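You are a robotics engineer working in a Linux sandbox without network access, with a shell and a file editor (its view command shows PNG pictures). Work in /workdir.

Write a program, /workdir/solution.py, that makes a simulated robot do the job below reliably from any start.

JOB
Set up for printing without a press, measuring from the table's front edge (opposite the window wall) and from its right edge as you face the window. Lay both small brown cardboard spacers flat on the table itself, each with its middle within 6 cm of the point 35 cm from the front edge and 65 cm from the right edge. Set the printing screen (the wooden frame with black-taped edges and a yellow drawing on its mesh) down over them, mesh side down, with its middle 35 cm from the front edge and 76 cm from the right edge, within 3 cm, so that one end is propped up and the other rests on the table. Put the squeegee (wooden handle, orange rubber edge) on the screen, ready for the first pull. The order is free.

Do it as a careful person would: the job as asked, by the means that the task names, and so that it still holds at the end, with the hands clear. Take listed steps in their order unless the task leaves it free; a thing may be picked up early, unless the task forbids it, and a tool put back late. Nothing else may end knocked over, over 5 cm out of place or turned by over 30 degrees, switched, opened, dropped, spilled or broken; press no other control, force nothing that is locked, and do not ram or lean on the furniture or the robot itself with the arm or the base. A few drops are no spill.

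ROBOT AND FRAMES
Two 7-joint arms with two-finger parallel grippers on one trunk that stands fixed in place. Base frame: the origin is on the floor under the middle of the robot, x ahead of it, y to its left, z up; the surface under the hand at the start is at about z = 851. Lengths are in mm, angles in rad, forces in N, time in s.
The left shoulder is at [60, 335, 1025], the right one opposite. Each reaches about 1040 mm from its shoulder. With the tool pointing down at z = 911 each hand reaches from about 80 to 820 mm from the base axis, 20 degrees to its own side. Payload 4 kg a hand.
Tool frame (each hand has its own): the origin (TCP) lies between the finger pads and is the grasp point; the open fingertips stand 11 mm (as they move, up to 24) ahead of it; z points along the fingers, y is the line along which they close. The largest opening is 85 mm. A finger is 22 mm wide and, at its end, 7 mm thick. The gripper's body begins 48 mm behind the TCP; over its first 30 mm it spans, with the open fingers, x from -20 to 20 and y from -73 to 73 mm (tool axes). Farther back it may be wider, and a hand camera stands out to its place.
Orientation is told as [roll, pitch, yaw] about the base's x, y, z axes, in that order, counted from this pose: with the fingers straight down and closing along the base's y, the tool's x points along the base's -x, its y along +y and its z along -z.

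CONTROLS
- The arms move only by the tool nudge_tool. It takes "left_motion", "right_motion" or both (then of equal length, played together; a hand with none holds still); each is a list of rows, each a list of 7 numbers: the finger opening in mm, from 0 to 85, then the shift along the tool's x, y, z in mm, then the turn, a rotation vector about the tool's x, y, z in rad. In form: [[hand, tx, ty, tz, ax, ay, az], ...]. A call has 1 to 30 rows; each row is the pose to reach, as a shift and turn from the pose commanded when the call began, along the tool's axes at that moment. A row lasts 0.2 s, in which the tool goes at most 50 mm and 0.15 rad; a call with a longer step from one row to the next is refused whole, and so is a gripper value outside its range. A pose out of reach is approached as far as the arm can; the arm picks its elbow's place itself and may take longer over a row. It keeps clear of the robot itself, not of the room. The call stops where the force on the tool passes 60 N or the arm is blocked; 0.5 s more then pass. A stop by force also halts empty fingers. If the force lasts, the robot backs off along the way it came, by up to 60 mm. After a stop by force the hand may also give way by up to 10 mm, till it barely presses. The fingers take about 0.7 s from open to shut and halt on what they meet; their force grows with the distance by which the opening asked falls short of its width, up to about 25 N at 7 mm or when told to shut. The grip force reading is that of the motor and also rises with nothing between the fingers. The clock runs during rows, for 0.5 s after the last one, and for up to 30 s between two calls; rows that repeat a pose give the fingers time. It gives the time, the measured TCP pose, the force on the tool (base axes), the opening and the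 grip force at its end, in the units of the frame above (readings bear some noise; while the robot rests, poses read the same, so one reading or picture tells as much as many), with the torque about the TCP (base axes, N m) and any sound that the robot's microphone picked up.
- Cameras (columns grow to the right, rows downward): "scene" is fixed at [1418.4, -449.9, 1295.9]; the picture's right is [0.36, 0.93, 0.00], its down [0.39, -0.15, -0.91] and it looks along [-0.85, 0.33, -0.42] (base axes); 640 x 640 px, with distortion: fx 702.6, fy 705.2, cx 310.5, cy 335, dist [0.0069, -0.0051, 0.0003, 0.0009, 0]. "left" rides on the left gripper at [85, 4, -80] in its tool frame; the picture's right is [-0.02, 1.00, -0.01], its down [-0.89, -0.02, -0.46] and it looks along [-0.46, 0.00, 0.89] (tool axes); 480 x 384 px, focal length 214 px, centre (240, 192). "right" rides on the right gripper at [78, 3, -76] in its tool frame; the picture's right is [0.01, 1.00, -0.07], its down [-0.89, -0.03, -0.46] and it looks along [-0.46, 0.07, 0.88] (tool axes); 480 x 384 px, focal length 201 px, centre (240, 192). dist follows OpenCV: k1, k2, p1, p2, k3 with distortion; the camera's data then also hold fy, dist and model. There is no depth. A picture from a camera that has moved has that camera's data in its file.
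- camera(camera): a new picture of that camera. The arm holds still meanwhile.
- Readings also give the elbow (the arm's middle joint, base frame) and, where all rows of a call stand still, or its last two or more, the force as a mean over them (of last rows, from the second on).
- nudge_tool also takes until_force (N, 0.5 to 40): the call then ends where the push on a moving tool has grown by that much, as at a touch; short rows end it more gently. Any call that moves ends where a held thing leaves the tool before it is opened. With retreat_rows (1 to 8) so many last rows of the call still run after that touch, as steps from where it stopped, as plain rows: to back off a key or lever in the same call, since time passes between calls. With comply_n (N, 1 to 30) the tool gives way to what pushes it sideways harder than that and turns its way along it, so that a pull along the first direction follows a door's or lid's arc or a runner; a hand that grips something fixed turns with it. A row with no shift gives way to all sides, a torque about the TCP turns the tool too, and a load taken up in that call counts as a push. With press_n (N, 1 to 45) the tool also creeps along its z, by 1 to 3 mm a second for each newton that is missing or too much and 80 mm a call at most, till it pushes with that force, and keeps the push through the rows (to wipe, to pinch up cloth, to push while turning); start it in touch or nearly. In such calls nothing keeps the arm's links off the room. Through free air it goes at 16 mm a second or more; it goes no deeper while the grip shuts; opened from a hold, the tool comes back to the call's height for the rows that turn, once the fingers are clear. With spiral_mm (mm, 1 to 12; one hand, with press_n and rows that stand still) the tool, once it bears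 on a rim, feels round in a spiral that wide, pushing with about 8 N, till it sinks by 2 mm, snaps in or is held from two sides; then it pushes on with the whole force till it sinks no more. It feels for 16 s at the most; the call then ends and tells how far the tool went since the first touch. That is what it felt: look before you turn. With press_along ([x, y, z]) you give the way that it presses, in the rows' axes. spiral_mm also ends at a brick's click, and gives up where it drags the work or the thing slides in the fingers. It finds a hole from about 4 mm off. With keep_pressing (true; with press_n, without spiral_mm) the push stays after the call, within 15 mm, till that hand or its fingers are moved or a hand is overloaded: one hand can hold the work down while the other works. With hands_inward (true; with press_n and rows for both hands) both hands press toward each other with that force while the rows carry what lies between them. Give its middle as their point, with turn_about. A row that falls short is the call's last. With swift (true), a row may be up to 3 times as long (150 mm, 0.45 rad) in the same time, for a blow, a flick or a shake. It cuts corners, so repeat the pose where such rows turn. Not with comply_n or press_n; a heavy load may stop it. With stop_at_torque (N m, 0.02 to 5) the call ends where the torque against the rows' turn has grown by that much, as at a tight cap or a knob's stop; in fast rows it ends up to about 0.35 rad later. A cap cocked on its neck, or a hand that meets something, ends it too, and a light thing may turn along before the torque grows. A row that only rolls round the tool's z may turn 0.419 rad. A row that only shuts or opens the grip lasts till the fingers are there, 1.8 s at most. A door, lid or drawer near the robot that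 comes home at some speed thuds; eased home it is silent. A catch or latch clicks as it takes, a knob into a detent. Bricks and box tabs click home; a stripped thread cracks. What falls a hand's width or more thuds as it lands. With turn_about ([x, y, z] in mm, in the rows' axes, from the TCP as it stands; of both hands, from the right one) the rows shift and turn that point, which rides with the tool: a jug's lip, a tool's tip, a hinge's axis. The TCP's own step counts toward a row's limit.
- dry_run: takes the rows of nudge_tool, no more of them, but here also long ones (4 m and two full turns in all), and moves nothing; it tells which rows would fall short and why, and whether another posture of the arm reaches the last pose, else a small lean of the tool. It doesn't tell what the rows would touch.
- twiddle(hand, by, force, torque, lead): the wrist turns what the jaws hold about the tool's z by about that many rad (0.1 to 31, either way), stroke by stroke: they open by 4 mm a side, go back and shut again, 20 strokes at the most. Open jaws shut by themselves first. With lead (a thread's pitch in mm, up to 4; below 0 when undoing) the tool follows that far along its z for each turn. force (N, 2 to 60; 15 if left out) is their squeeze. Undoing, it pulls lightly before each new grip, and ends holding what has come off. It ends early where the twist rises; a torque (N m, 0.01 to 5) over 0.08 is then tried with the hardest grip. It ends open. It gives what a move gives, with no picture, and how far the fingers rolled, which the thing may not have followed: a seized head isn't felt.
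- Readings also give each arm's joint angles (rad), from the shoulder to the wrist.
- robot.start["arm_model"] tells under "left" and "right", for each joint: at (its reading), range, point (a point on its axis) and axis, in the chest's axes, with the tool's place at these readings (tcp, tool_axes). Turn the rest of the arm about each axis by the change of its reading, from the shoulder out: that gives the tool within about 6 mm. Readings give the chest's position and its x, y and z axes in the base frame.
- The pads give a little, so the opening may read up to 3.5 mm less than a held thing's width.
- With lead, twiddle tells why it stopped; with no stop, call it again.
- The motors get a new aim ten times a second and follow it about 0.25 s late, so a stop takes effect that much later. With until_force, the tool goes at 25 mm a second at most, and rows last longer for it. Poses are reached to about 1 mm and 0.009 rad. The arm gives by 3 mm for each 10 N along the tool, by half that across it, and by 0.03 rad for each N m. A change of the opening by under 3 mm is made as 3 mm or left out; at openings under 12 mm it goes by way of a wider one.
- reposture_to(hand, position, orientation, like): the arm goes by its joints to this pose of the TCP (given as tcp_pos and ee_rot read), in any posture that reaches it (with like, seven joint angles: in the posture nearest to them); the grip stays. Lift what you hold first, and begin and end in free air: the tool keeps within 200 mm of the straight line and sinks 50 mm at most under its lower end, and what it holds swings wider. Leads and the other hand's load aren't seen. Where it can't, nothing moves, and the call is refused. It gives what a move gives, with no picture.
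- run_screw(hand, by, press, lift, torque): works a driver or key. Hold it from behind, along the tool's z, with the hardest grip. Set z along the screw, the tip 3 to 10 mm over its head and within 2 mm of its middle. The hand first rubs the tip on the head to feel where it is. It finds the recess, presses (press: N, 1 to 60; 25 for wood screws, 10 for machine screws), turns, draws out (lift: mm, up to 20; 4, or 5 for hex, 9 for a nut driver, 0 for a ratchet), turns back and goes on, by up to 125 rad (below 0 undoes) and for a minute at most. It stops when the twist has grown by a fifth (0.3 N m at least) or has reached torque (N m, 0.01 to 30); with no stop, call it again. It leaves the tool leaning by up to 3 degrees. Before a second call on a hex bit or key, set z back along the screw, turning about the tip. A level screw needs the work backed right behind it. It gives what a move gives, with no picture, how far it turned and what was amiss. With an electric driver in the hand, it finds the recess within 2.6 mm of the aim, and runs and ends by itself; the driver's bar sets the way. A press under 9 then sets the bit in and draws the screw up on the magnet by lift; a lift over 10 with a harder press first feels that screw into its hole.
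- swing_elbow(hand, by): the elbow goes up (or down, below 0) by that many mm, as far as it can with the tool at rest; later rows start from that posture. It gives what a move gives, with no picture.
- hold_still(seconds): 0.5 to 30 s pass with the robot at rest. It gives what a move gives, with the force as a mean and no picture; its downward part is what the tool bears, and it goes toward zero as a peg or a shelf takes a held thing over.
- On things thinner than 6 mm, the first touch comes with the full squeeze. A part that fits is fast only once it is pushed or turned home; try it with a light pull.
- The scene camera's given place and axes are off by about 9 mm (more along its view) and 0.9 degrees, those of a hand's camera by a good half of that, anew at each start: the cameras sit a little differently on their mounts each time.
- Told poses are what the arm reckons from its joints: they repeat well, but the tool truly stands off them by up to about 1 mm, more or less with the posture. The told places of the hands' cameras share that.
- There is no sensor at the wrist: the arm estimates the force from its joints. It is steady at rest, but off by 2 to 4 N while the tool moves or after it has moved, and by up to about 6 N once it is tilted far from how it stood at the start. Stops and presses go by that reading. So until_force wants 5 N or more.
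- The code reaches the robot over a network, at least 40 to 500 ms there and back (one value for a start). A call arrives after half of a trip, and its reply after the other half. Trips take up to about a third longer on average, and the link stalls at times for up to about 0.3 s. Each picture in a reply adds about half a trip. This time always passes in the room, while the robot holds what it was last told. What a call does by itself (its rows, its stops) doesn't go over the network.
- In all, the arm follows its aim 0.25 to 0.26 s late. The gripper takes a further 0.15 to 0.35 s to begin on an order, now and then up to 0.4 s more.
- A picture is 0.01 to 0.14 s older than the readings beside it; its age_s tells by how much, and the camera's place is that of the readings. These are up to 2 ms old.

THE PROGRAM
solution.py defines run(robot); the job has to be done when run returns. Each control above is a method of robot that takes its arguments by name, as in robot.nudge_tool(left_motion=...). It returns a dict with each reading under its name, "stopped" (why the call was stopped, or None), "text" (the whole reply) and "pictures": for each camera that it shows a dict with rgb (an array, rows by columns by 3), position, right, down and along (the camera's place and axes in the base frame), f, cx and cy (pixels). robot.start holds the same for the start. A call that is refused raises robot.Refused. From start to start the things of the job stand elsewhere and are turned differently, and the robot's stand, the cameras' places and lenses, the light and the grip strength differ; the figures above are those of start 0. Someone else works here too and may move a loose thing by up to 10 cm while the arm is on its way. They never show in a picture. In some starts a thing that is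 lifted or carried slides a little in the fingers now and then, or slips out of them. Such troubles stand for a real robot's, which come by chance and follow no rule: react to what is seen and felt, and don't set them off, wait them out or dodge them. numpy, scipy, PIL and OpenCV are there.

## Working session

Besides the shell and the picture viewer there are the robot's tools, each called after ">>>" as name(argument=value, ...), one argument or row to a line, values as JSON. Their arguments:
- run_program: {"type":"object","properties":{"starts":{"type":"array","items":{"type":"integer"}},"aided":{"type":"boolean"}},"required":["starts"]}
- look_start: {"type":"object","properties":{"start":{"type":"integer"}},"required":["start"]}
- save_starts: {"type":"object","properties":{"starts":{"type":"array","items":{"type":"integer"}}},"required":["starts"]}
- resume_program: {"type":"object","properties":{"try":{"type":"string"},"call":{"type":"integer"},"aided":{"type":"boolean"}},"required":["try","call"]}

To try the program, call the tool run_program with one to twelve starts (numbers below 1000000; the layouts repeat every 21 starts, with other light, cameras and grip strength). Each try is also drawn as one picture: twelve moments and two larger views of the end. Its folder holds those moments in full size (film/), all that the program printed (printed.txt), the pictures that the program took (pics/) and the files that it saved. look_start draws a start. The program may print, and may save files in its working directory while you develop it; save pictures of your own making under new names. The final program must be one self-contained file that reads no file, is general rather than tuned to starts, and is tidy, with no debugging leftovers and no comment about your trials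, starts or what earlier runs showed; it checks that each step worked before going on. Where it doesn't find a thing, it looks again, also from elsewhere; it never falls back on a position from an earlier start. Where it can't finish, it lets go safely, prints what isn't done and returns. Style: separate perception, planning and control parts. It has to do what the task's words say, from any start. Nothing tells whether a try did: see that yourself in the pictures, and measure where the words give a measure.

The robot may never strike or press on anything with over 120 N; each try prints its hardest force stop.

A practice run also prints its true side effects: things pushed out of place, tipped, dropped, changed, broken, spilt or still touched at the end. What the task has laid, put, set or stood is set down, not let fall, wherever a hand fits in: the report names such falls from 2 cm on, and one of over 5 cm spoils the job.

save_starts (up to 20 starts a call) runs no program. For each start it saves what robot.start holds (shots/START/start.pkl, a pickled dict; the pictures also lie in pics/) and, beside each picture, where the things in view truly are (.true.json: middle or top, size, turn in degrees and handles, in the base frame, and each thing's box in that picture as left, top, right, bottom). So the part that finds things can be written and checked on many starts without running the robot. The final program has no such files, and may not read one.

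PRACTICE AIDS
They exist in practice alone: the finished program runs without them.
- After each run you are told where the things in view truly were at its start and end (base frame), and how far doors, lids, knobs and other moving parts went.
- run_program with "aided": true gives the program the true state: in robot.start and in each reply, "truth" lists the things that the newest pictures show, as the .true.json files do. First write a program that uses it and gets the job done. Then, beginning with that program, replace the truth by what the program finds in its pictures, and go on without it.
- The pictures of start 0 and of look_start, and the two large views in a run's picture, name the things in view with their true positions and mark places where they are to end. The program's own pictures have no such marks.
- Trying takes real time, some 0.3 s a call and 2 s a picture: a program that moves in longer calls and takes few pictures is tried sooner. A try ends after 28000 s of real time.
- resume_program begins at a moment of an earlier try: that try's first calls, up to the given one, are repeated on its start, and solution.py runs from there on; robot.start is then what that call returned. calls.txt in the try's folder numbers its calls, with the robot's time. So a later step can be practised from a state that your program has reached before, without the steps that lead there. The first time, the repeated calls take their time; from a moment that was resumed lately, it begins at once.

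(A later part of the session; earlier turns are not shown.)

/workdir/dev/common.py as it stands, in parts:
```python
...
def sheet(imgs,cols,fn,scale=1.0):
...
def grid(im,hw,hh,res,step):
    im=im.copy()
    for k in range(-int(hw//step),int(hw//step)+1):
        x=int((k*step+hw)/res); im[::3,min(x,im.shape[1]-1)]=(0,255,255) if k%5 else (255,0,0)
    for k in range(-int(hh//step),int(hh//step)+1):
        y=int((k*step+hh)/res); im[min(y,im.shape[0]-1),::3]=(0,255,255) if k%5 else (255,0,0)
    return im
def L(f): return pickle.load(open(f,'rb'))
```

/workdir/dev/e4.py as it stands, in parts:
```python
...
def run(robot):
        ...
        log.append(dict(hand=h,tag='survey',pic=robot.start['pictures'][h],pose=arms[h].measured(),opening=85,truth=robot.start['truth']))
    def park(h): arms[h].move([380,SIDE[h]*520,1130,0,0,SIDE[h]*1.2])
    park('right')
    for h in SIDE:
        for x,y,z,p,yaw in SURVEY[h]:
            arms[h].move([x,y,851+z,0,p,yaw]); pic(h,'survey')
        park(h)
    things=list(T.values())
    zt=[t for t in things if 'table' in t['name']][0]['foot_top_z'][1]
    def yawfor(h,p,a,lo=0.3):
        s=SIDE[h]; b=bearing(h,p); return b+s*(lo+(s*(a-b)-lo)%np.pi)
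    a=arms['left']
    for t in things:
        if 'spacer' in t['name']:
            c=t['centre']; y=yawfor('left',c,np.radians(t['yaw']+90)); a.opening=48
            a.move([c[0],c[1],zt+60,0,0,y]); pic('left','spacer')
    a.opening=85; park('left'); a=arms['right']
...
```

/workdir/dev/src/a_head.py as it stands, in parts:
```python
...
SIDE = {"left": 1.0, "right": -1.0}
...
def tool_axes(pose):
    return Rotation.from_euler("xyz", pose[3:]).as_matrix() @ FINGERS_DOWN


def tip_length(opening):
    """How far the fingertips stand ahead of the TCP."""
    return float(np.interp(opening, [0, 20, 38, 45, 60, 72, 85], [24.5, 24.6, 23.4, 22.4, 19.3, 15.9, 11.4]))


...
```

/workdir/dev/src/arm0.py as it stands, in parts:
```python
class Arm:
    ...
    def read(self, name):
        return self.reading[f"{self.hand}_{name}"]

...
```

View /workdir/dev/v.png

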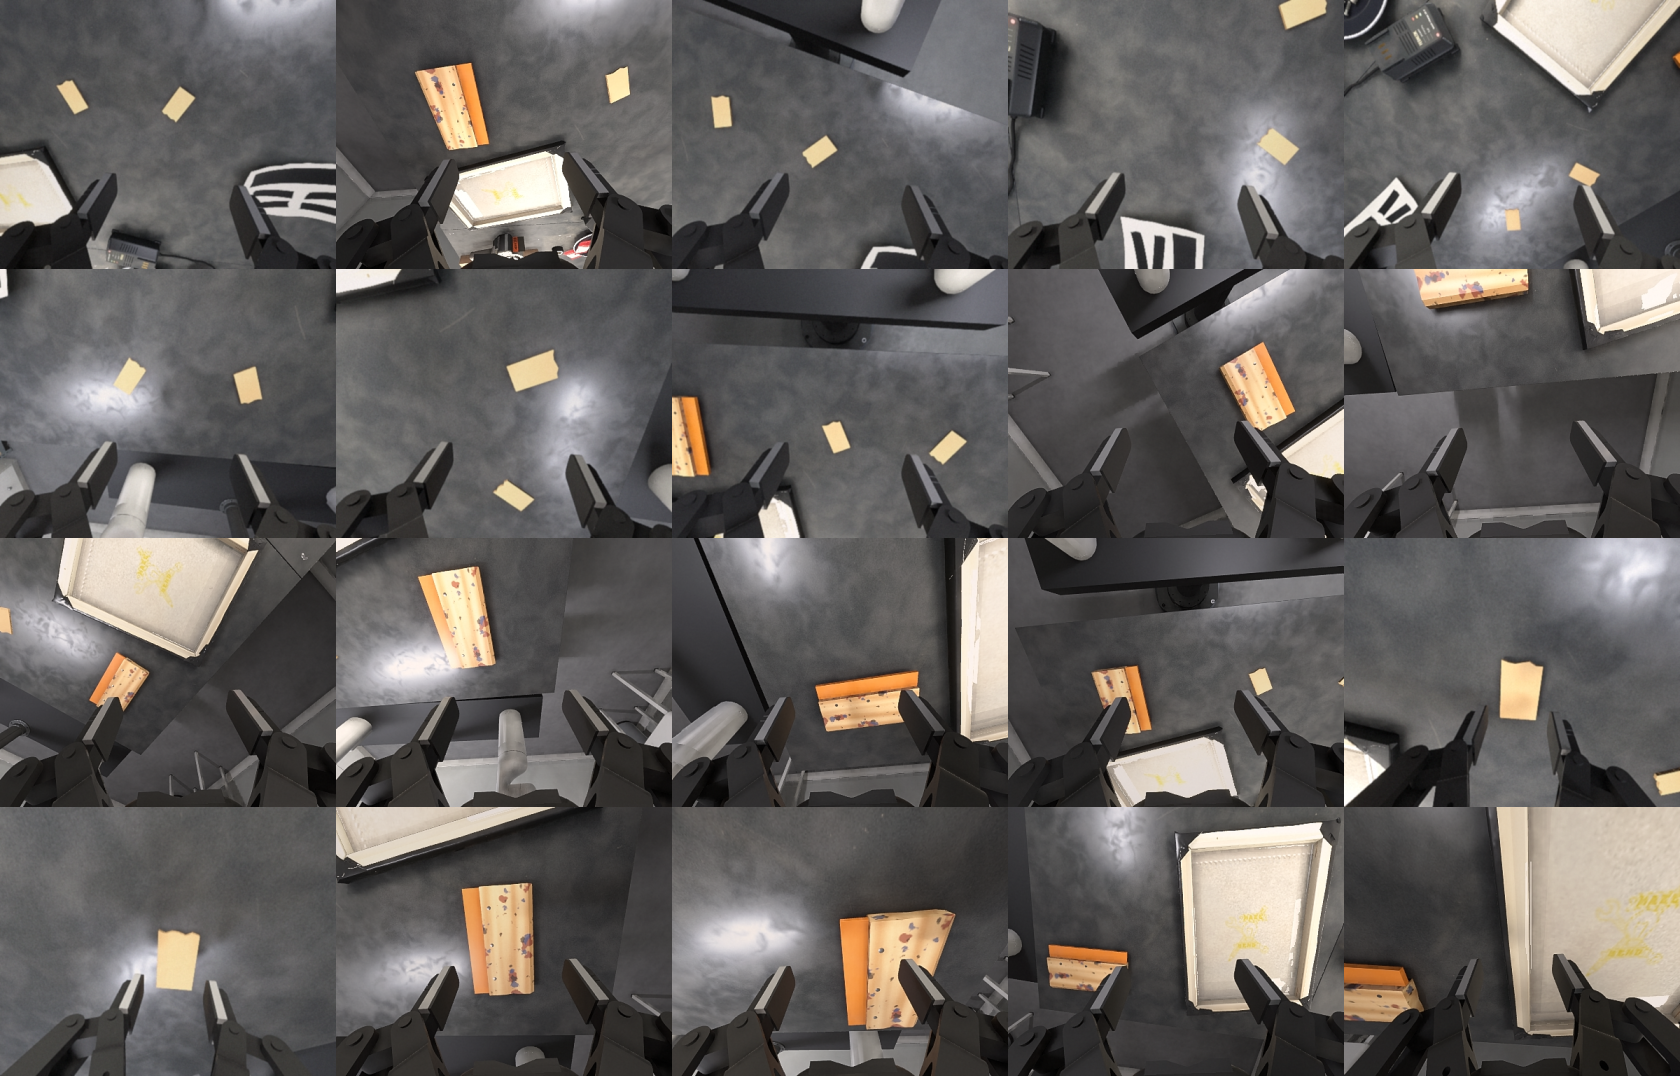

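>>> run_program(
  starts=[0,2,4,5,6,7,8,9,10,16,17,18],
  aided=true,
)

```text
start 0: the program ran to its end; ended at 63 s after 40 calls; force stops 0; side effects: none; picture: runs/008_start0/film.png
truly, at the start (base frame, mm): cardboard spacer middle [455.0, -21.0, 853.0], turned 136.0 degrees; work table middle [1026.0, 175.0, 426.0], turned -97.0 degrees; cardboard spacer middle [470.0, 52.0, 853.0], turned 96.0 degrees; printing screen middle [735.0, -239.0, 860.0], turned -84.0 degrees; squeegee middle [401.0, -244.0, 862.0], turned 84.0 degrees
truly, at the end (base frame, mm): cardboard spacer middle [455.0, -21.0, 853.0], turned 136.0 degrees; work table middle [1026.0, 175.0, 426.0], turned -97.0 degrees; cardboard spacer middle [470.0, 52.0, 853.0], turned 96.0 degrees; printing screen middle [735.0, -239.0, 860.0], turned -84.0 degrees; squeegee middle [401.0, -244.0, 862.0], turned 84.0 degrees

start 2: the program ran to its end; ended at 65 s after 40 calls; force stops 0; side effects: none; picture: runs/008_start2/film.png
truly, at the start (base frame, mm): cardboard spacer middle [424.0, 119.0, 859.0], turned -157.0 degrees; work table middle [914.0, 360.0, 432.0], turned -85.0 degrees; cardboard spacer middle [384.0, 286.0, 859.0], turned 43.0 degrees; printing screen middle [806.0, -90.0, 866.0], turned -72.0 degrees; squeegee middle [432.0, -63.0, 868.0], turned -123.0 degrees; short tape strip middle [623.0, 602.0, 862.0], its own corners [[608.0, 656.0, 859.0], [613.0, 548.0, 873.0], [637.0, 548.0, 870.0], [632.0, 657.0, 859.0]], 100% lying open; long tape strip middle [559.0, 661.0, 865.0], its own corners [[518.0, 796.0, 867.0], [555.0, 524.0, 890.0], [602.0, 528.0, 881.0], [565.0, 801.0, 871.0]], 100% lying open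; short tape strip middle [664.0, 605.0, 860.0], its own corners [[639.0, 655.0, 859.0], [667.0, 550.0, 868.0], [690.0, 555.0, 864.0], [662.0, 661.0, 859.0]], 100% lying open; release paper middle [606.0, 665.0, 866.0], its own corners [[502.0, 807.0, 870.0], [544.0, 508.0, 900.0], [710.0, 523.0, 869.0], [669.0, 823.0, 894.0]], 100% lying open
truly, at the end (base frame, mm): cardboard spacer middle [412.0, 194.0, 859.0], turned -157.0 degrees; work table middle [914.0, 360.0, 432.0], turned -85.0 degrees; cardboard spacer middle [384.0, 286.0, 859.0], turned 43.0 degrees; printing screen middle [806.0, -90.0, 866.0], turned -72.0 degrees; squeegee middle [432.0, -63.0, 868.0], turned -123.0 degrees; long tape strip middle [559.0, 661.0, 865.0], its own corners [[518.0, 796.0, 867.0], [555.0, 524.0, 890.0], [602.0, 528.0, 881.0], [565.0, 801.0, 871.0]], 100% lying open; short tape strip middle [623.0, 602.0, 862.0], its own corners [[608.0, 656.0, 859.0], [613.0, 548.0, 873.0], [637.0, 548.0, 870.0], [632.0, 657.0, 859.0]], 100% lying open; release paper middle [606.0, 665.0, 866.0], its own corners [[502.0, 807.0, 870.0], [544.0, 508.0, 900.0], [710.0, 523.0, 869.0], [669.0, 823.0, 894.0]], 100% lying open; short tape strip middle [664.0, 605.0, 860.0], its own corners [[639.0, 655.0, 859.0], [667.0, 550.0, 868.0], [690.0, 555.0, 864.0], [662.0, 661.0, 859.0]], 100% lying open; short tape strip middle [606.0, 735.0, 861.0], its own corners [[583.0, 786.0, 868.0], [606.0, 679.0, 859.0], [630.0, 684.0, 858.0], [606.0, 790.0, 872.0]], 100% lying open; short tape strip middle [648.0, 738.0, 863.0], its own corners [[633.0, 791.0, 875.0], [639.0, 683.0, 858.0], [663.0, 685.0, 858.0], [657.0, 791.0, 879.0]], 100% lying open

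start 4: the program ran to its end; ended at 61 s after 40 calls; force stops 0; side effects: none; picture: runs/008_start4/film.png
truly, at the start (base frame, mm): cardboard spacer middle [482.0, 35.0, 855.0], turned -143.0 degrees; work table middle [1004.0, 251.0, 428.0], turned -93.0 degrees; cardboard spacer middle [520.0, 117.0, 855.0], turned -103.0 degrees; printing screen middle [787.0, -234.0, 862.0], turned -80.0 degrees; squeegee middle [426.0, -111.0, 864.0], turned 91.0 degrees
truly, at the end (base frame, mm): cardboard spacer middle [482.0, 35.0, 855.0], turned -143.0 degrees; work table middle [1004.0, 251.0, 428.0], turned -93.0 degrees; cardboard spacer middle [520.0, 117.0, 855.0], turned -103.0 degrees; printing screen middle [787.0, -234.0, 862.0], turned -80.0 degrees; squeegee middle [426.0, -111.0, 864.0], turned 91.0 degrees; tape gun middle [1089.0, -223.0, 885.0], turned -119.0 degrees; pressure roller middle [1077.0, -158.0, 884.0], turned to 0.0 degrees (shut 0.0, open 360.0)
truly, parts that move: pressure roller turns from 0 (shut) to 360 (open) degrees: 0 at the start, 0 to 0 on the way, 0 at the end

start 5: the program ran to its end; ended at 71 s after 40 calls; force stops 0; side effects: none; picture: runs/008_start5/film.png
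truly, at the start (base frame, mm): cardboard spacer middle [399.0, 51.0, 855.0], turned 145.0 degrees; work table middle [931.0, 222.0, 428.0], turned -90.0 degrees; cardboard spacer middle [379.0, 198.0, 855.0], turned -97.0 degrees; printing screen middle [797.0, -269.0, 862.0], turned -77.0 degrees; squeegee middle [369.0, -279.0, 864.0], turned -123.0 degrees
truly, at the end (base frame, mm): cardboard spacer middle [399.0, 51.0, 855.0], turned 145.0 degrees; work table middle [931.0, 222.0, 428.0], turned -90.0 degrees; cardboard spacer middle [379.0, 198.0, 855.0], turned -97.0 degrees; printing screen middle [797.0, -269.0, 862.0], turned -77.0 degrees; squeegee middle [369.0, -279.0, 864.0], turned -123.0 degrees; long tape strip middle [604.0, 554.0, 861.0], its own corners [[575.0, 692.0, 864.0], [588.0, 417.0, 887.0], [635.0, 417.0, 878.0], [623.0, 693.0, 867.0]], 100% lying open; release paper middle [651.0, 553.0, 862.0], its own corners [[560.0, 704.0, 867.0], [575.0, 402.0, 896.0], [742.0, 403.0, 865.0], [728.0, 705.0, 890.0]], 100% lying open; short tape strip middle [662.0, 489.0, 858.0], its own corners [[653.0, 544.0, 855.0], [648.0, 436.0, 869.0], [672.0, 434.0, 866.0], [677.0, 543.0, 855.0]], 100% lying open; pressure roller middle [1068.0, -264.0, 885.0], turned to 0.0 degrees (shut 0.0, open 360.0); tape gun middle [1091.0, -326.0, 886.0], turned -109.0 degrees; short tape strip middle [704.0, 489.0, 856.0], its own corners [[683.0, 541.0, 855.0], [701.0, 433.0, 864.0], [725.0, 437.0, 860.0], [707.0, 545.0, 855.0]], 100% lying open
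truly, parts that move: pressure roller turns from 0 (shut) to 360 (open) degrees: 0 at the start, 0 to 0 on the way, 0 at the end

start 6: the program ran to its end; ended at 68 s after 40 calls; force stops 0; side effects: none; picture: runs/008_start6/film.png
truly, at the start (base frame, mm): cardboard spacer middle [410.0, 47.0, 854.0], turned 87.0 degrees; work table middle [910.0, 316.0, 427.0], turned -88.0 degrees; cardboard spacer middle [405.0, 132.0, 854.0], turned 104.0 degrees; printing screen middle [688.0, -150.0, 861.0], turned -75.0 degrees; squeegee middle [365.0, -176.0, 863.0], turned -128.0 degrees; short tape strip middle [631.0, 571.0, 856.0], its own corners [[619.0, 626.0, 853.0], [619.0, 518.0, 868.0], [643.0, 517.0, 864.0], [643.0, 626.0, 854.0]], 100% lying open; short tape strip middle [673.0, 573.0, 854.0], its own corners [[650.0, 624.0, 853.0], [672.0, 518.0, 862.0], [696.0, 522.0, 859.0], [674.0, 629.0, 853.0]], 100% lying open; long tape strip middle [570.0, 634.0, 859.0], its own corners [[535.0, 770.0, 862.0], [559.0, 497.0, 885.0], [606.0, 499.0, 876.0], [583.0, 774.0, 866.0]], 100% lying open
truly, at the end (base frame, mm): cardboard spacer middle [410.0, 47.0, 854.0], turned 87.0 degrees; work table middle [910.0, 316.0, 427.0], turned -88.0 degrees; cardboard spacer middle [405.0, 132.0, 854.0], turned 104.0 degrees; printing screen middle [688.0, -150.0, 861.0], turned -75.0 degrees; squeegee middle [365.0, -176.0, 863.0], turned -128.0 degrees; long tape strip middle [570.0, 634.0, 859.0], its own corners [[535.0, 770.0, 862.0], [559.0, 497.0, 885.0], [606.0, 499.0, 876.0], [583.0, 774.0, 866.0]], 100% lying open; short tape strip middle [631.0, 571.0, 856.0], its own corners [[619.0, 626.0, 853.0], [619.0, 518.0, 868.0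], [643.0, 517.0, 864.0], [643.0, 626.0, 854.0]], 100% lying open; release paper middle [617.0, 636.0, 861.0], its own corners [[520.0, 782.0, 865.0], [548.0, 481.0, 895.0], [714.0, 489.0, 864.0], [688.0, 790.0, 889.0]], 100% lying open; short tape strip middle [673.0, 573.0, 854.0], its own corners [[650.0, 624.0, 853.0], [672.0, 518.0, 862.0], [696.0, 522.0, 859.0], [674.0, 629.0, 853.0]], 100% lying open; short tape strip middle [621.0, 705.0, 856.0], its own corners [[600.0, 757.0, 863.0], [618.0, 649.0, 853.0], [642.0, 653.0, 853.0], [624.0, 760.0, 866.0]], 100% lying open; short tape strip middle [663.0, 707.0, 858.0], its own corners [[650.0, 760.0, 869.0], [651.0, 652.0, 853.0], [675.0, 652.0, 853.0], [674.0, 759.0, 873.0]], 100% lying open

start 7: the program ran to its end; ended at 80 s after 42 calls; force stops 0; side effects: none; picture: runs/008_start7/film.png
truly, at the start (base frame, mm): cardboard spacer middle [420.0, 65.0, 859.0], turned 120.0 degrees; work table middle [894.0, 406.0, 432.0], turned -84.0 degrees; cardboard spacer middle [399.0, 301.0, 859.0], turned -43.0 degrees; printing screen middle [784.0, -86.0, 866.0], turned -71.0 degrees; squeegee middle [487.0, -191.0, 868.0], turned -31.0 degrees
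truly, at the end (base frame, mm): cardboard spacer middle [420.0, 65.0, 859.0], turned 120.0 degrees; work table middle [894.0, 406.0, 432.0], turned -84.0 degrees; cardboard spacer middle [399.0, 301.0, 859.0], turned -43.0 degrees; printing screen middle [784.0, -86.0, 866.0], turned -71.0 degrees; squeegee middle [520.0, -260.0, 868.0], turned -31.0 degrees; pressure roller middle [1035.0, -94.0, 889.0], turned to 0.0 degrees (shut 0.0, open 360.0); tape gun middle [1098.0, -112.0, 890.0], turned -55.0 degrees
truly, parts that move: pressure roller turns from 0 (shut) to 360 (open) degrees: 0 at the start, 0 to 0 on the way, 0 at the end

start 8: the program ran to its end; ended at 63 s after 40 calls; force stops 0; side effects: none; picture: runs/008_start8/film.png
truly, at the start (base frame, mm): cardboard spacer middle [444.0, 34.0, 854.0], turned -1.0 degrees; work table middle [960.0, 258.0, 427.0], turned -88.0 degrees; cardboard spacer middle [462.0, 209.0, 854.0], turned 155.0 degrees; printing screen middle [836.0, -216.0, 861.0], turned -76.0 degrees; squeegee middle [370.0, -137.0, 863.0], turned -84.0 degrees; short tape strip middle [684.0, 516.0, 857.0], its own corners [[673.0, 571.0, 854.0], [671.0, 463.0, 868.0], [695.0, 462.0, 865.0], [697.0, 570.0, 854.0]], 100% lying open; long tape strip middle [624.0, 579.0, 860.0], its own corners [[590.0, 716.0, 863.0], [611.0, 442.0, 885.0], [658.0, 444.0, 876.0], [638.0, 719.0, 866.0]], 100% lying open; short tape strip middle [725.0, 517.0, 855.0], its own corners [[703.0, 569.0, 854.0], [724.0, 462.0, 863.0], [748.0, 466.0, 859.0], [727.0, 573.0, 854.0]], 100% lying open; release paper middle [671.0, 580.0, 861.0], its own corners [[575.0, 728.0, 865.0], [599.0, 427.0, 895.0], [766.0, 432.0, 864.0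], [743.0, 734.0, 889.0]], 100% lying open
truly, at the end (base frame, mm): cardboard spacer middle [483.0, -7.0, 854.0], turned -2.0 degrees; work table middle [960.0, 258.0, 427.0], turned -88.0 degrees; cardboard spacer middle [462.0, 209.0, 854.0], turned 155.0 degrees; printing screen middle [836.0, -216.0, 861.0], turned -76.0 degrees; squeegee middle [370.0, -137.0, 863.0], turned -84.0 degrees; pressure roller middle [1035.0, -137.0, 884.0], turned to 0.0 degrees (shut 0.0, open 360.0); tape gun middle [1093.0, -168.0, 885.0], turned -67.0 degrees; release paper middle [671.0, 580.0, 861.0], its own corners [[575.0, 728.0, 865.0], [599.0, 427.0, 895.0], [766.0, 432.0, 864.0], [743.0, 734.0, 889.0]], 100% lying open; short tape strip middle [675.0, 650.0, 856.0], its own corners [[655.0, 702.0, 863.0], [672.0, 594.0, 854.0], [695.0, 598.0, 854.0], [678.0, 705.0, 867.0]], 100% lying open; tape brake knob middle [1108.0, -104.0, 916.0], turned to 0.0 degrees (shut 0.0, open 180.0); tape reel middle [1109.0, -104.0, 886.0], turned to 0.0 degrees (shut 0.0, open 360.0); short tape strip middle [725.0, 517.0, 855.0], its own corners [[703.0, 569.0, 854.0], [724.0, 462.0, 863.0], [748.0, 466.0, 859.0], [727.0, 573.0, 854.0]], 100% lying open
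truly, parts that move: pressure roller turns from 0 (shut) to 360 (open) degrees: 0 at the start, 0 to 0 on the way, 0 at the end; tape brake knob turns from 0 (shut) to 180 (open) degrees: 0 at the start, 0 to 0 on the way, 0 at the end; tape reel turns from 0 (shut) to 360 (open) degrees: 0 at the start, 0 to 0 on the way, 0 at the end

start 9: the program ran to its end; ended at 74 s after 40 calls; force stops 0; side effects: none; picture: runs/008_start9/film.png
truly, at the start (base frame, mm): cardboard spacer middle [482.0, 56.0, 853.0], turned 8.0 degrees; work table middle [931.0, 315.0, 426.0], turned -84.0 degrees; cardboard spacer middle [478.0, 169.0, 853.0], turned -118.0 degrees; printing screen middle [785.0, -154.0, 860.0], turned -71.0 degrees; squeegee middle [474.0, -395.0, 862.0], turned -26.0 degrees; short tape strip middle [636.0, 552.0, 855.0], its own corners [[621.0, 606.0, 852.0], [628.0, 498.0, 867.0], [652.0, 499.0, 863.0], [645.0, 607.0, 853.0]], 100% lying open; long tape strip middle [572.0, 611.0, 858.0], its own corners [[529.0, 745.0, 861.0], [569.0, 473.0, 884.0], [616.0, 478.0, 875.0], [576.0, 751.0, 865.0]], 100% lying open; short tape strip middle [678.0, 556.0, 853.0], its own corners [[652.0, 606.0, 852.0], [681.0, 501.0, 861.0], [704.0, 507.0, 858.0], [675.0, 612.0, 852.0]], 100% lying open; release paper middle [619.0, 615.0, 860.0], its own corners [[513.0, 756.0, 864.0], [559.0, 457.0, 894.0], [725.0, 475.0, 863.0], [680.0, 774.0, 888.0]], 100% lying open
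truly, at the end (base frame, mm): cardboard spacer middle [482.0, 56.0, 853.0], turned 8.0 degrees; work table middle [931.0, 315.0, 426.0], turned -84.0 degrees; cardboard spacer middle [478.0, 169.0, 853.0], turned -118.0 degrees; printing screen middle [785.0, -154.0, 860.0], turned -71.0 degrees; squeegee middle [474.0, -395.0, 862.0], turned -26.0 degrees; long tape strip middle [572.0, 611.0, 858.0], its own corners [[529.0, 745.0, 861.0], [569.0, 473.0, 884.0], [616.0, 478.0, 875.0], [576.0, 751.0, 865.0]], 100% lying open; release paper middle [619.0, 615.0, 860.0], its own corners [[513.0, 756.0, 864.0], [559.0, 457.0, 894.0], [725.0, 475.0, 863.0], [680.0, 774.0, 888.0]], 100% lying open; short tape strip middle [636.0, 552.0, 855.0], its own corners [[621.0, 606.0, 852.0], [628.0, 498.0, 867.0], [652.0, 499.0, 863.0], [645.0, 607.0, 853.0]], 100% lying open

start 10: the program ran to its end; ended at 65 s after 40 calls; force stops 0; side effects: none; picture: runs/008_start10/film.png
truly, at the start (base frame, mm): cardboard spacer middle [469.0, 37.0, 851.0], turned 54.0 degrees; work table middle [951.0, 187.0, 424.0], turned -92.0 degrees; cardboard spacer middle [457.0, 220.0, 851.0], turned -85.0 degrees; printing screen middle [728.0, -258.0, 858.0], turned -79.0 degrees; squeegee middle [408.0, -481.0, 860.0], turned 117.0 degrees
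truly, at the end (base frame, mm): cardboard spacer middle [469.0, 37.0, 851.0], turned 54.0 degrees; work table middle [951.0, 187.0, 424.0], turned -92.0 degrees; cardboard spacer middle [457.0, 220.0, 851.0], turned -85.0 degrees; printing screen middle [728.0, -258.0, 858.0], turned -79.0 degrees; squeegee middle [408.0, -481.0, 860.0], turned 117.0 degrees; long tape strip middle [636.0, 529.0, 857.0], its own corners [[611.0, 668.0, 860.0], [614.0, 393.0, 883.0], [661.0, 392.0, 874.0], [659.0, 667.0, 863.0]], 100% lying open; release paper middle [682.0, 527.0, 858.0], its own corners [[597.0, 681.0, 863.0], [602.0, 378.0, 892.0], [768.0, 374.0, 861.0], [764.0, 676.0, 886.0]], 100% lying open; short tape strip middle [691.0, 462.0, 854.0], its own corners [[684.0, 518.0, 851.0], [676.0, 410.0, 865.0], [699.0, 407.0, 862.0], [708.0, 516.0, 851.0]], 100% lying open; short tape strip middle [691.0, 597.0, 854.0], its own corners [[674.0, 650.0, 861.0], [684.0, 541.0, 851.0], [708.0, 543.0, 851.0], [698.0, 651.0, 864.0]], 100% lying open

start 16: the program ran to its end; ended at 82 s after 40 calls; force stops 0; side effects: none; picture: runs/008_start16/film.png
truly, at the start (base frame, mm): cardboard spacer middle [452.0, -65.0, 855.0], turned -39.0 degrees; work table middle [1002.0, 107.0, 428.0], turned -97.0 degrees; cardboard spacer middle [502.0, 29.0, 855.0], turned -150.0 degrees; printing screen middle [797.0, -367.0, 862.0], turned -84.0 degrees; squeegee middle [403.0, -345.0, 864.0], turned -163.0 degrees
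truly, at the end (base frame, mm): cardboard spacer middle [452.0, -65.0, 855.0], turned -39.0 degrees; work table middle [1002.0, 107.0, 428.0], turned -97.0 degrees; cardboard spacer middle [502.0, 29.0, 855.0], turned -150.0 degrees; printing screen middle [797.0, -367.0, 862.0], turned -84.0 degrees; squeegee middle [403.0, -345.0, 864.0], turned -163.0 degrees; pressure roller middle [1052.0, -379.0, 885.0], turned to 0.0 degrees (shut 0.0, open 360.0); tape gun middle [1108.0, -413.0, 886.0], turned -71.0 degrees
truly, parts that move: pressure roller turns from 0 (shut) to 360 (open) degrees: 0 at the start, 0 to 0 on the way, 0 at the end

start 17: the program ran to its end; ended at 71 s after 40 calls; force stops 0; side effects: none; picture: runs/008_start17/film.png
truly, at the start (base frame, mm): cardboard spacer middle [518.0, 27.0, 856.0], turned -91.0 degrees; work table middle [1030.0, 152.0, 429.0], turned -95.0 degrees; cardboard spacer middle [566.0, 120.0, 856.0], turned -113.0 degrees; printing screen middle [768.0, -308.0, 863.0], turned -82.0 degrees; squeegee middle [385.0, -378.0, 865.0], turned 95.0 degrees
truly, at the end (base frame, mm): cardboard spacer middle [518.0, 27.0, 856.0], turned -91.0 degrees; work table middle [1030.0, 152.0, 429.0], turned -95.0 degrees; cardboard spacer middle [566.0, 120.0, 856.0], turned -113.0 degrees; printing screen middle [768.0, -308.0, 863.0], turned -82.0 degrees; squeegee middle [385.0, -378.0, 865.0], turned 95.0 degrees; long tape strip middle [733.0, 510.0, 861.0], its own corners [[715.0, 650.0, 864.0], [705.0, 375.0, 887.0], [751.0, 371.0, 878.0], [763.0, 647.0, 868.0]], 100% lying open

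start 18: the program ran to its end; ended at 82 s after 40 calls; force stops 0; side effects: none; picture: runs/008_start18/film.png
truly, at the start (base frame, mm): cardboard spacer middle [503.0, -36.0, 855.0], turned -19.0 degrees; work table middle [1002.0, 286.0, 428.0], turned -88.0 degrees; cardboard spacer middle [456.0, 111.0, 855.0], turned -91.0 degrees; printing screen middle [880.0, -189.0, 862.0], turned -76.0 degrees; squeegee middle [460.0, -330.0, 864.0], turned 170.0 degrees
truly, at the end (base frame, mm): cardboard spacer middle [503.0, -36.0, 855.0], turned -19.0 degrees; work table middle [1002.0, 286.0, 428.0], turned -88.0 degrees; cardboard spacer middle [456.0, 111.0, 855.0], turned -91.0 degrees; printing screen middle [880.0, -189.0, 862.0], turned -76.0 degrees; squeegee middle [460.0, -330.0, 864.0], turned 170.0 degrees; pressure roller middle [1135.0, -132.0, 885.0], turned to 0.0 degrees (shut 0.0, open 360.0); release paper middle [714.0, 609.0, 862.0], its own corners [[619.0, 757.0, 866.0], [642.0, 455.0, 896.0], [809.0, 461.0, 865.0], [786.0, 762.0, 890.0]], 100% lying open; tape gun middle [1191.0, -167.0, 885.0], turned -71.0 degrees
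truly, parts that move: pressure roller turns from 0 (shut) to 360 (open) degrees: 0 at the start, 0 to 0 on the way, 0 at the end
  miss right [ 7.2416e+02 -2.2287e+02  1.0730e+03  0.0000e+00  3.0000e-01 -1.3300e+00] [-18.46  -9.13 -10.3    0.    -0.02  -0.14] None [0.005, 1.065, -0.305, 0.091, -0.016, 1.986, 1.515]
```

```bash
cd /workdir/dev; cat > src/b_view.py <<'E'

# ---------------------------------------------------------------- perception: cameras

class View:
    """A hand camera's picture; `mount` is the shared correction (shift, turn) of that camera's told place."""

    def __init__(self, picture, pose, opening, mount):
        self.rgb = np.asarray(picture["rgb"], np.float32)
        self.focal, self.centre = picture["f"], np.array([picture["cx"], picture["cy"]]) - 0.5
        self.told_position = np.array(picture["position"], float)
        self.told_axes = np.array([picture["right"], picture["down"], picture["along"]], float).T
        self.mount = mount
        self.clear = self._beside_gripper(pose, opening)

    def camera(self, mount=None):
        mount = self.mount if mount is None else mount
        return (self.told_position + self.told_axes @ mount[:3],
                self.told_axes @ Rotation.from_rotvec(mount[3:]).as_matrix())

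    def project(self, points):
        position, axes = self.camera()
        local = (np.asarray(points, float) - position) @ axes
        return np.clip(self.centre + self.focal * local[..., :2] / np.maximum(local[..., 2:], 1e-3), -1e4, 1e4)

    def on_plane(self, pixels, z, mount=None):
        position, axes = self.camera(mount)
        rays = (pixels - self.centre) / self.focal @ axes[:, :2].T + axes[:, 2]
        return position[:2] + rays[..., :2] * ((z - position[2]) / np.minimum(rays[..., 2], -1e-3))[..., None]

    def sample(self, points):
        """Colours at a 2-D array of points in space, and which of these the picture shows."""
        pixels = self.project(points).astype(np.float32)
        colours = cv2.remap(self.rgb, pixels, None, cv2.INTER_LINEAR, borderMode=cv2.BORDER_REPLICATE)
        return colours, cv2.remap(self.clear, pixels, None, cv2.INTER_NEAREST) > 0

    def from_above(self, grid, z, slant=1.9):
        """The picture laid on the level plane at z, without what is seen at a shallow angle."""
        colours, seen = self.sample(np.dstack([grid.points, np.full(grid.shape, z)]))
        position = self.camera()[0]
        return colours, seen & (np.linalg.norm(grid.points - position[:2], axis=-1) < slant * (position[2] - z))

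    def _beside_gripper(self, pose, opening):
        half, tip = opening / 2, tip_length(opening)
        parts = [[(x, y, z) for x in (-40, 40) for y in (-45, 45) for z in (-60, -95)]]
        for s in (-1, 1):
            pad_end = [(x, s * y, tip + 1) for x in (-12, 12) for y in (half - 1, half + 9)]
            knuckle = [(x, s * y, tip - 32) for x in (-15, 15) for y in (half - 2, half + 22)]
            links = [(x, s * y, z) for x in (-21, 21) for y in (min(half - 6, 15), half + 36) for z in (tip - 50, -80)]
            parts += [pad_end + knuckle, knuckle + links]
        clear = np.ones(self.rgb.shape[:2], np.uint8)
        for part in parts:
            pixels = self.project(pose[:3] + np.array(part) @ tool_axes(pose).T)
            cv2.fillConvexPoly(clear, cv2.convexHull(pixels.astype(np.int32)), 0)
        margin = 5 if self.mount.any() else 25
        return cv2.erode(clear, np.ones((margin, margin), np.uint8))


class Grid:
    """A level raster: rows run along the base's x, columns along its y."""

    def __init__(self, low, high, step):
        self.low, self.step = np.array(low, float), step
        self.points = np.dstack(np.meshgrid(*(np.arange(a, b, step) for a, b in zip(low, high)), indexing="ij"))
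        self.shape = self.points.shape[:2]

    def point(self, cells):
        return self.low + self.step * np.asarray(cells, float)


WORKSPACE = Grid((130, -760), (1150, 760), 2.0)


def log_grey(colours):
    return np.log(colours.mean(axis=-1) + 12)


def blur_within(image, seen, sigma):
    weight = seen.astype(np.float32)
    return cv2.GaussianBlur(image * weight, (0, 0), sigma) / np.maximum(cv2.GaussianBlur(weight, (0, 0), sigma), 1e-3)


def table_grain(view, z):
    """The mottle of the table top as seen from above, and where it is free of things and glare."""
    colours, seen = view.from_above(WORKSPACE, z, slant=1.4)
    grey = log_grey(colours)
    usual = np.percentile(grey[seen], 40)
    seen = ndimage.binary_erosion(seen & (grey < usual + 0.65) & (grey > usual - 0.55), iterations=4)
    grain = blur_within(grey, seen, 1.0) - blur_within(grey, seen, 5.0)
    return (np.clip(grain, -0.08, 0.08) * seen).astype(np.float32), seen


def match_grain(views, z, search):
    """Pairs of pixels that show the same spot of the table: a list of (view, pixels, view, pixels)."""
    half, reach = 15, 15 + search
    grains = [table_grain(view, z) for view in views]
    usable = [cv2.blur(seen.astype(np.float32), (2 * half + 1,) * 2) > 0.93 for _, seen in grains]
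    lattice = np.zeros(WORKSPACE.shape, bool)
    lattice[reach:-reach:12, reach:-reach:12] = True
    matches = []
    for i, j in itertools.combinations(range(len(views)), 2):
        cells = []
        for r, c in np.argwhere(lattice & usable[i] & usable[j]):
            score = cv2.matchTemplate(grains[j][0][r - reach:r + reach + 1, c - reach:c + reach + 1],
                                      grains[i][0][r - half:r + half + 1, c - half:c + half + 1], cv2.TM_CCOEFF_NORMED)
            a, b = np.unravel_index(score.argmax(), score.shape)
            if score[a, b] > 0.62 and 0 < a < 2 * search and 0 < b < 2 * search:
                cells.append([(r, c), (r + fine_peak(score[:, b], a) - search, c + fine_peak(score[a], b) - search)])
        if cells:
            points = np.dstack([WORKSPACE.point(cells), np.full((len(cells), 2), z)])
            matches.append((views[i], views[i].project(points[:, 0]), views[j], views[j].project(points[:, 1])))
    return matches


def fine_peak(values, index):
    if not 0 < index < len(values) - 1:
        return float(index)
    before, at, after = values[index - 1:index + 2]
    return index + 0.5 * (before - after) / min(before - 2 * at + after, -1e-9)


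def calibrate(views, z, z_doubt, searches):
    """Corrects the views' mount in place so that they agree on the table. Returns its height, or None."""
    mount = views[0].mount
    doubt = np.array([4.0, 4.0, 6.0, 0.008, 0.008, 0.008, z_doubt])
    prior, state = np.append(np.zeros(6), z), np.append(mount, z)
    for search in searches:
        matches = match_grain(views, state[6], search)
        if not matches:
            return None

        def gaps(s):
            return np.concatenate([a.on_plane(pa, s[6], s[:6]) - b.on_plane(pb, s[6], s[:6]) for a, pa, b, pb in matches])

        for scale in (search, 3.0, 1.5, 1.0):
            weight = 1 / (1 + (gaps(state) ** 2).sum(axis=1, keepdims=True) / (2 * scale) ** 2) / (2 * scale)
            state = least_squares(lambda s: np.append(gaps(s) * weight, (s - prior) / doubt), state, x_scale=doubt).x
        mount[:] = state[:6]
    agreeing = (np.linalg.norm(gaps(state), axis=1) < 2.0).sum()
    DBG('calib', len(gaps(state)), agreeing, np.median(np.linalg.norm(gaps(state), axis=1)).round(2), state[:3].round(1), np.degrees(state[3:6]).round(2), state[6].round(1))
    return state[6] if agreeing >= 40 else None

E
cat > load.py <<'E'
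import sys,time,os
from common import *
VERB=[True]
def DBG(*a):
    if VERB[0]: print('  ',*a)
for f in sorted(glob.glob('/workdir/dev/src/[a-z]_*.py')): exec(compile(open(f).read(),f,'exec'))
def loadrun(f):
    log=L(f); mounts={h:np.zeros(6) for h in SIDE}
    cf=f.replace('log.pkl','mount.pkl')
    if os.path.exists(cf) and not os.environ.get('RAW'): mounts=L(cf)
    for e in log: e['view']=View(e['pic'],e['pose'],e['opening'],mounts[e['hand']])
    tb=[t for e in log for t in e['truth'] if 'table' in t['name']][0]
    return log,mounts,tb
RUNS=sorted(glob.glob('/workdir/runs/00[78]*/log.pkl'))
E
cat > t_cal.py <<'E'
import os; os.environ['RAW']='1'
from load import *
for f in RUNS:
    log,m,tb=loadrun(f); z=tb['foot_top_z'][1]; print(f[14:],z)
    for h in SIDE:
        vs=[e['view'] for e in log if e['hand']==h and e['tag']=='survey']; t=time.time()
        VERB[0]=False
        zz=calibrate(vs,851,7,(14,4)); VERB[0]=True; print('  ',round(zz-z,1),round(time.time()-t,1),end=''); calibrate(vs,z,0.1,(3,))
    pickle.dump(m,open(f.replace('log.pkl','mount.pkl'),'wb'))
E
python3 t_cal.py; python3 -c "
from load import *
im=[]
for f in RUNS[1:7]:
    log,m,tb=loadrun(f)
    for e in (log[14],log[-1]):
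        v=e['view']; i=(255*(v.rgb/255)**0.6).astype(np.uint8); i[cv2.Canny(v.clear*255,10,20)>0]=(255,0,0); im.append(i)
sheet(im,4,'v.png',0.7)"
```

```text
007_start1/log.pkl 847.0
   -0.3 1.8   calib 1552 1527 0.62 [ 1.3  1.7 -4.3] [0.34 0.08 0.49] 847.0
   1.0 1.4   calib 785 764 0.4 [-3.2  0.4 11.9] [ 0.39  0.09 -0.24] 847.0
007_start3/log.pkl 845.0
   -0.4 1.6   calib 1309 1198 0.57 [ 0.8  2.6 -1.2] [ 0.14 -0.11 -0.19] 845.0
   0.6 1.3   calib 725 609 0.52 [-4.2  1.5 -6.6] [-0.22  0.39  0.1 ] 845.0
008_start0/log.pkl 851.0
   0.7 1.7   calib 1309 1234 0.51 [ 0.1  7.  -5.5] [-0.07  0.67  0.04] 851.0
   0.4 1.4   calib 731 666 0.51 [3.8 0.  5.8] [0.07 0.21 0.11] 851.0
008_start10/log.pkl 850.0
   0.2 1.9   calib 1337 1312 0.58 [ 0.8 -2.1  4.2] [ 0.02  0.29 -0.49] 850.0
   0.6 1.3   calib 1021 922 0.51 [ 2.2  3.9 -2.1] [-0.17 -0.28 -0.03] 850.0
008_start16/log.pkl 853.0
   0.6 1.7   calib 1035 991 0.58 [-2.4  9.3  0.1] [ 0.14 -0.33 -0.26] 853.0
   -0.1 1.5   calib 950 900 0.63 [-2.8 -0.3  2.2] [-0.08  0.78 -0.23] 853.0
008_start17/log.pkl 854.0
   0.1 2.0   calib 1857 1537 0.6 [ -1.9  -0.4 -13.2] [-0.39  0.07  0.12] 854.0
   -0.8 1.4   calib 817 777 0.46 [ 1.6 -1.1  5.6] [-0.17  0.44 -0.3 ] 854.0
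008_start18/log.pkl 853.0
   1.4 1.5   calib 1188 1153 0.65 [ 3.8  3.5 -5.5] [-0.06  0.38 -0.1 ] 853.1
   0.5 1.3   calib 408 376 0.82 [-2.1  0.5 -5.3] [-0.28  0.24 -0.19] 853.0
008_start2/log.pkl 857.0
   0.6 1.6   calib 1150 1134 0.41 [ 1.5  3.9 -7.8] [-0.23 -0.33  0.41] 857.0
   -0.1 1.5   calib 749 682 0.5 [-1.7 -0.8  1.1] [-0.17 -0.46 -0.6 ] 857.0
008_start4/log.pkl 853.0
   -0.4 1.4   calib 851 830 0.5 [-4.1 -1.9 -1.8] [ 0.18 -0.38 -0.  ] 853.0
   -1.0 1.3   calib 654 625 0.71 [-2.6 -0.9  0.2] [ 0.35 -0.41  0.15] 853.0
008_start5/log.pkl 853.0
   1.4 1.8   calib 1440 1415 0.55 [ 1.1 -0.4  7.8] [-0.49  0.62  0.32] 853.1
   1.6 1.6   calib 1285 1257 0.62 [0.8 3.9 3.4] [ 0.23 -0.34 -0.03] 853.1
008_start6/log.pkl 852.0
   -0.3 1.7   calib 1207 1173 0.51 [ 1.5  2.8 -3.4] [0.06 0.2  0.56] 852.0
   0.3 1.4   calib 752 681 0.64 [ 7.4  2.8 -3.1] [-0.08  0.31 -0.2 ] 852.0
008_start7/log.pkl 857.0
   3.4 1.7   calib 1418 1312 1.06 [  0.6  -1.8 -13.5] [-0.72  0.36 -0.01] 857.2
   -0.6 1.3   calib 451 416 0.7 [ 6.4 -8.  -7.8] [0.24 0.19 0.52] 857.0
008_start8/log.pkl 852.0
   0.7 1.6   calib 1041 1022 0.47 [0.9 0.5 4. ] [ 0.1  -0.11  0.07] 852.0
   -0.5 1.5   calib 1072 1050 0.45 [ 0.  -0.6  8.4] [-0.8  -0.53  0.21] 852.0
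008_start9/log.pkl 851.0
   -1.0 1.4   calib 992 983 0.36 [-2.9 -1.7  3.4] [-0.43 -0.49  0.09] 850.9
   -0.8 1.2   calib 589 549 0.36 [ 3.1 -4.  -9.9] [0.05 0.01 0.62] 851.0
```

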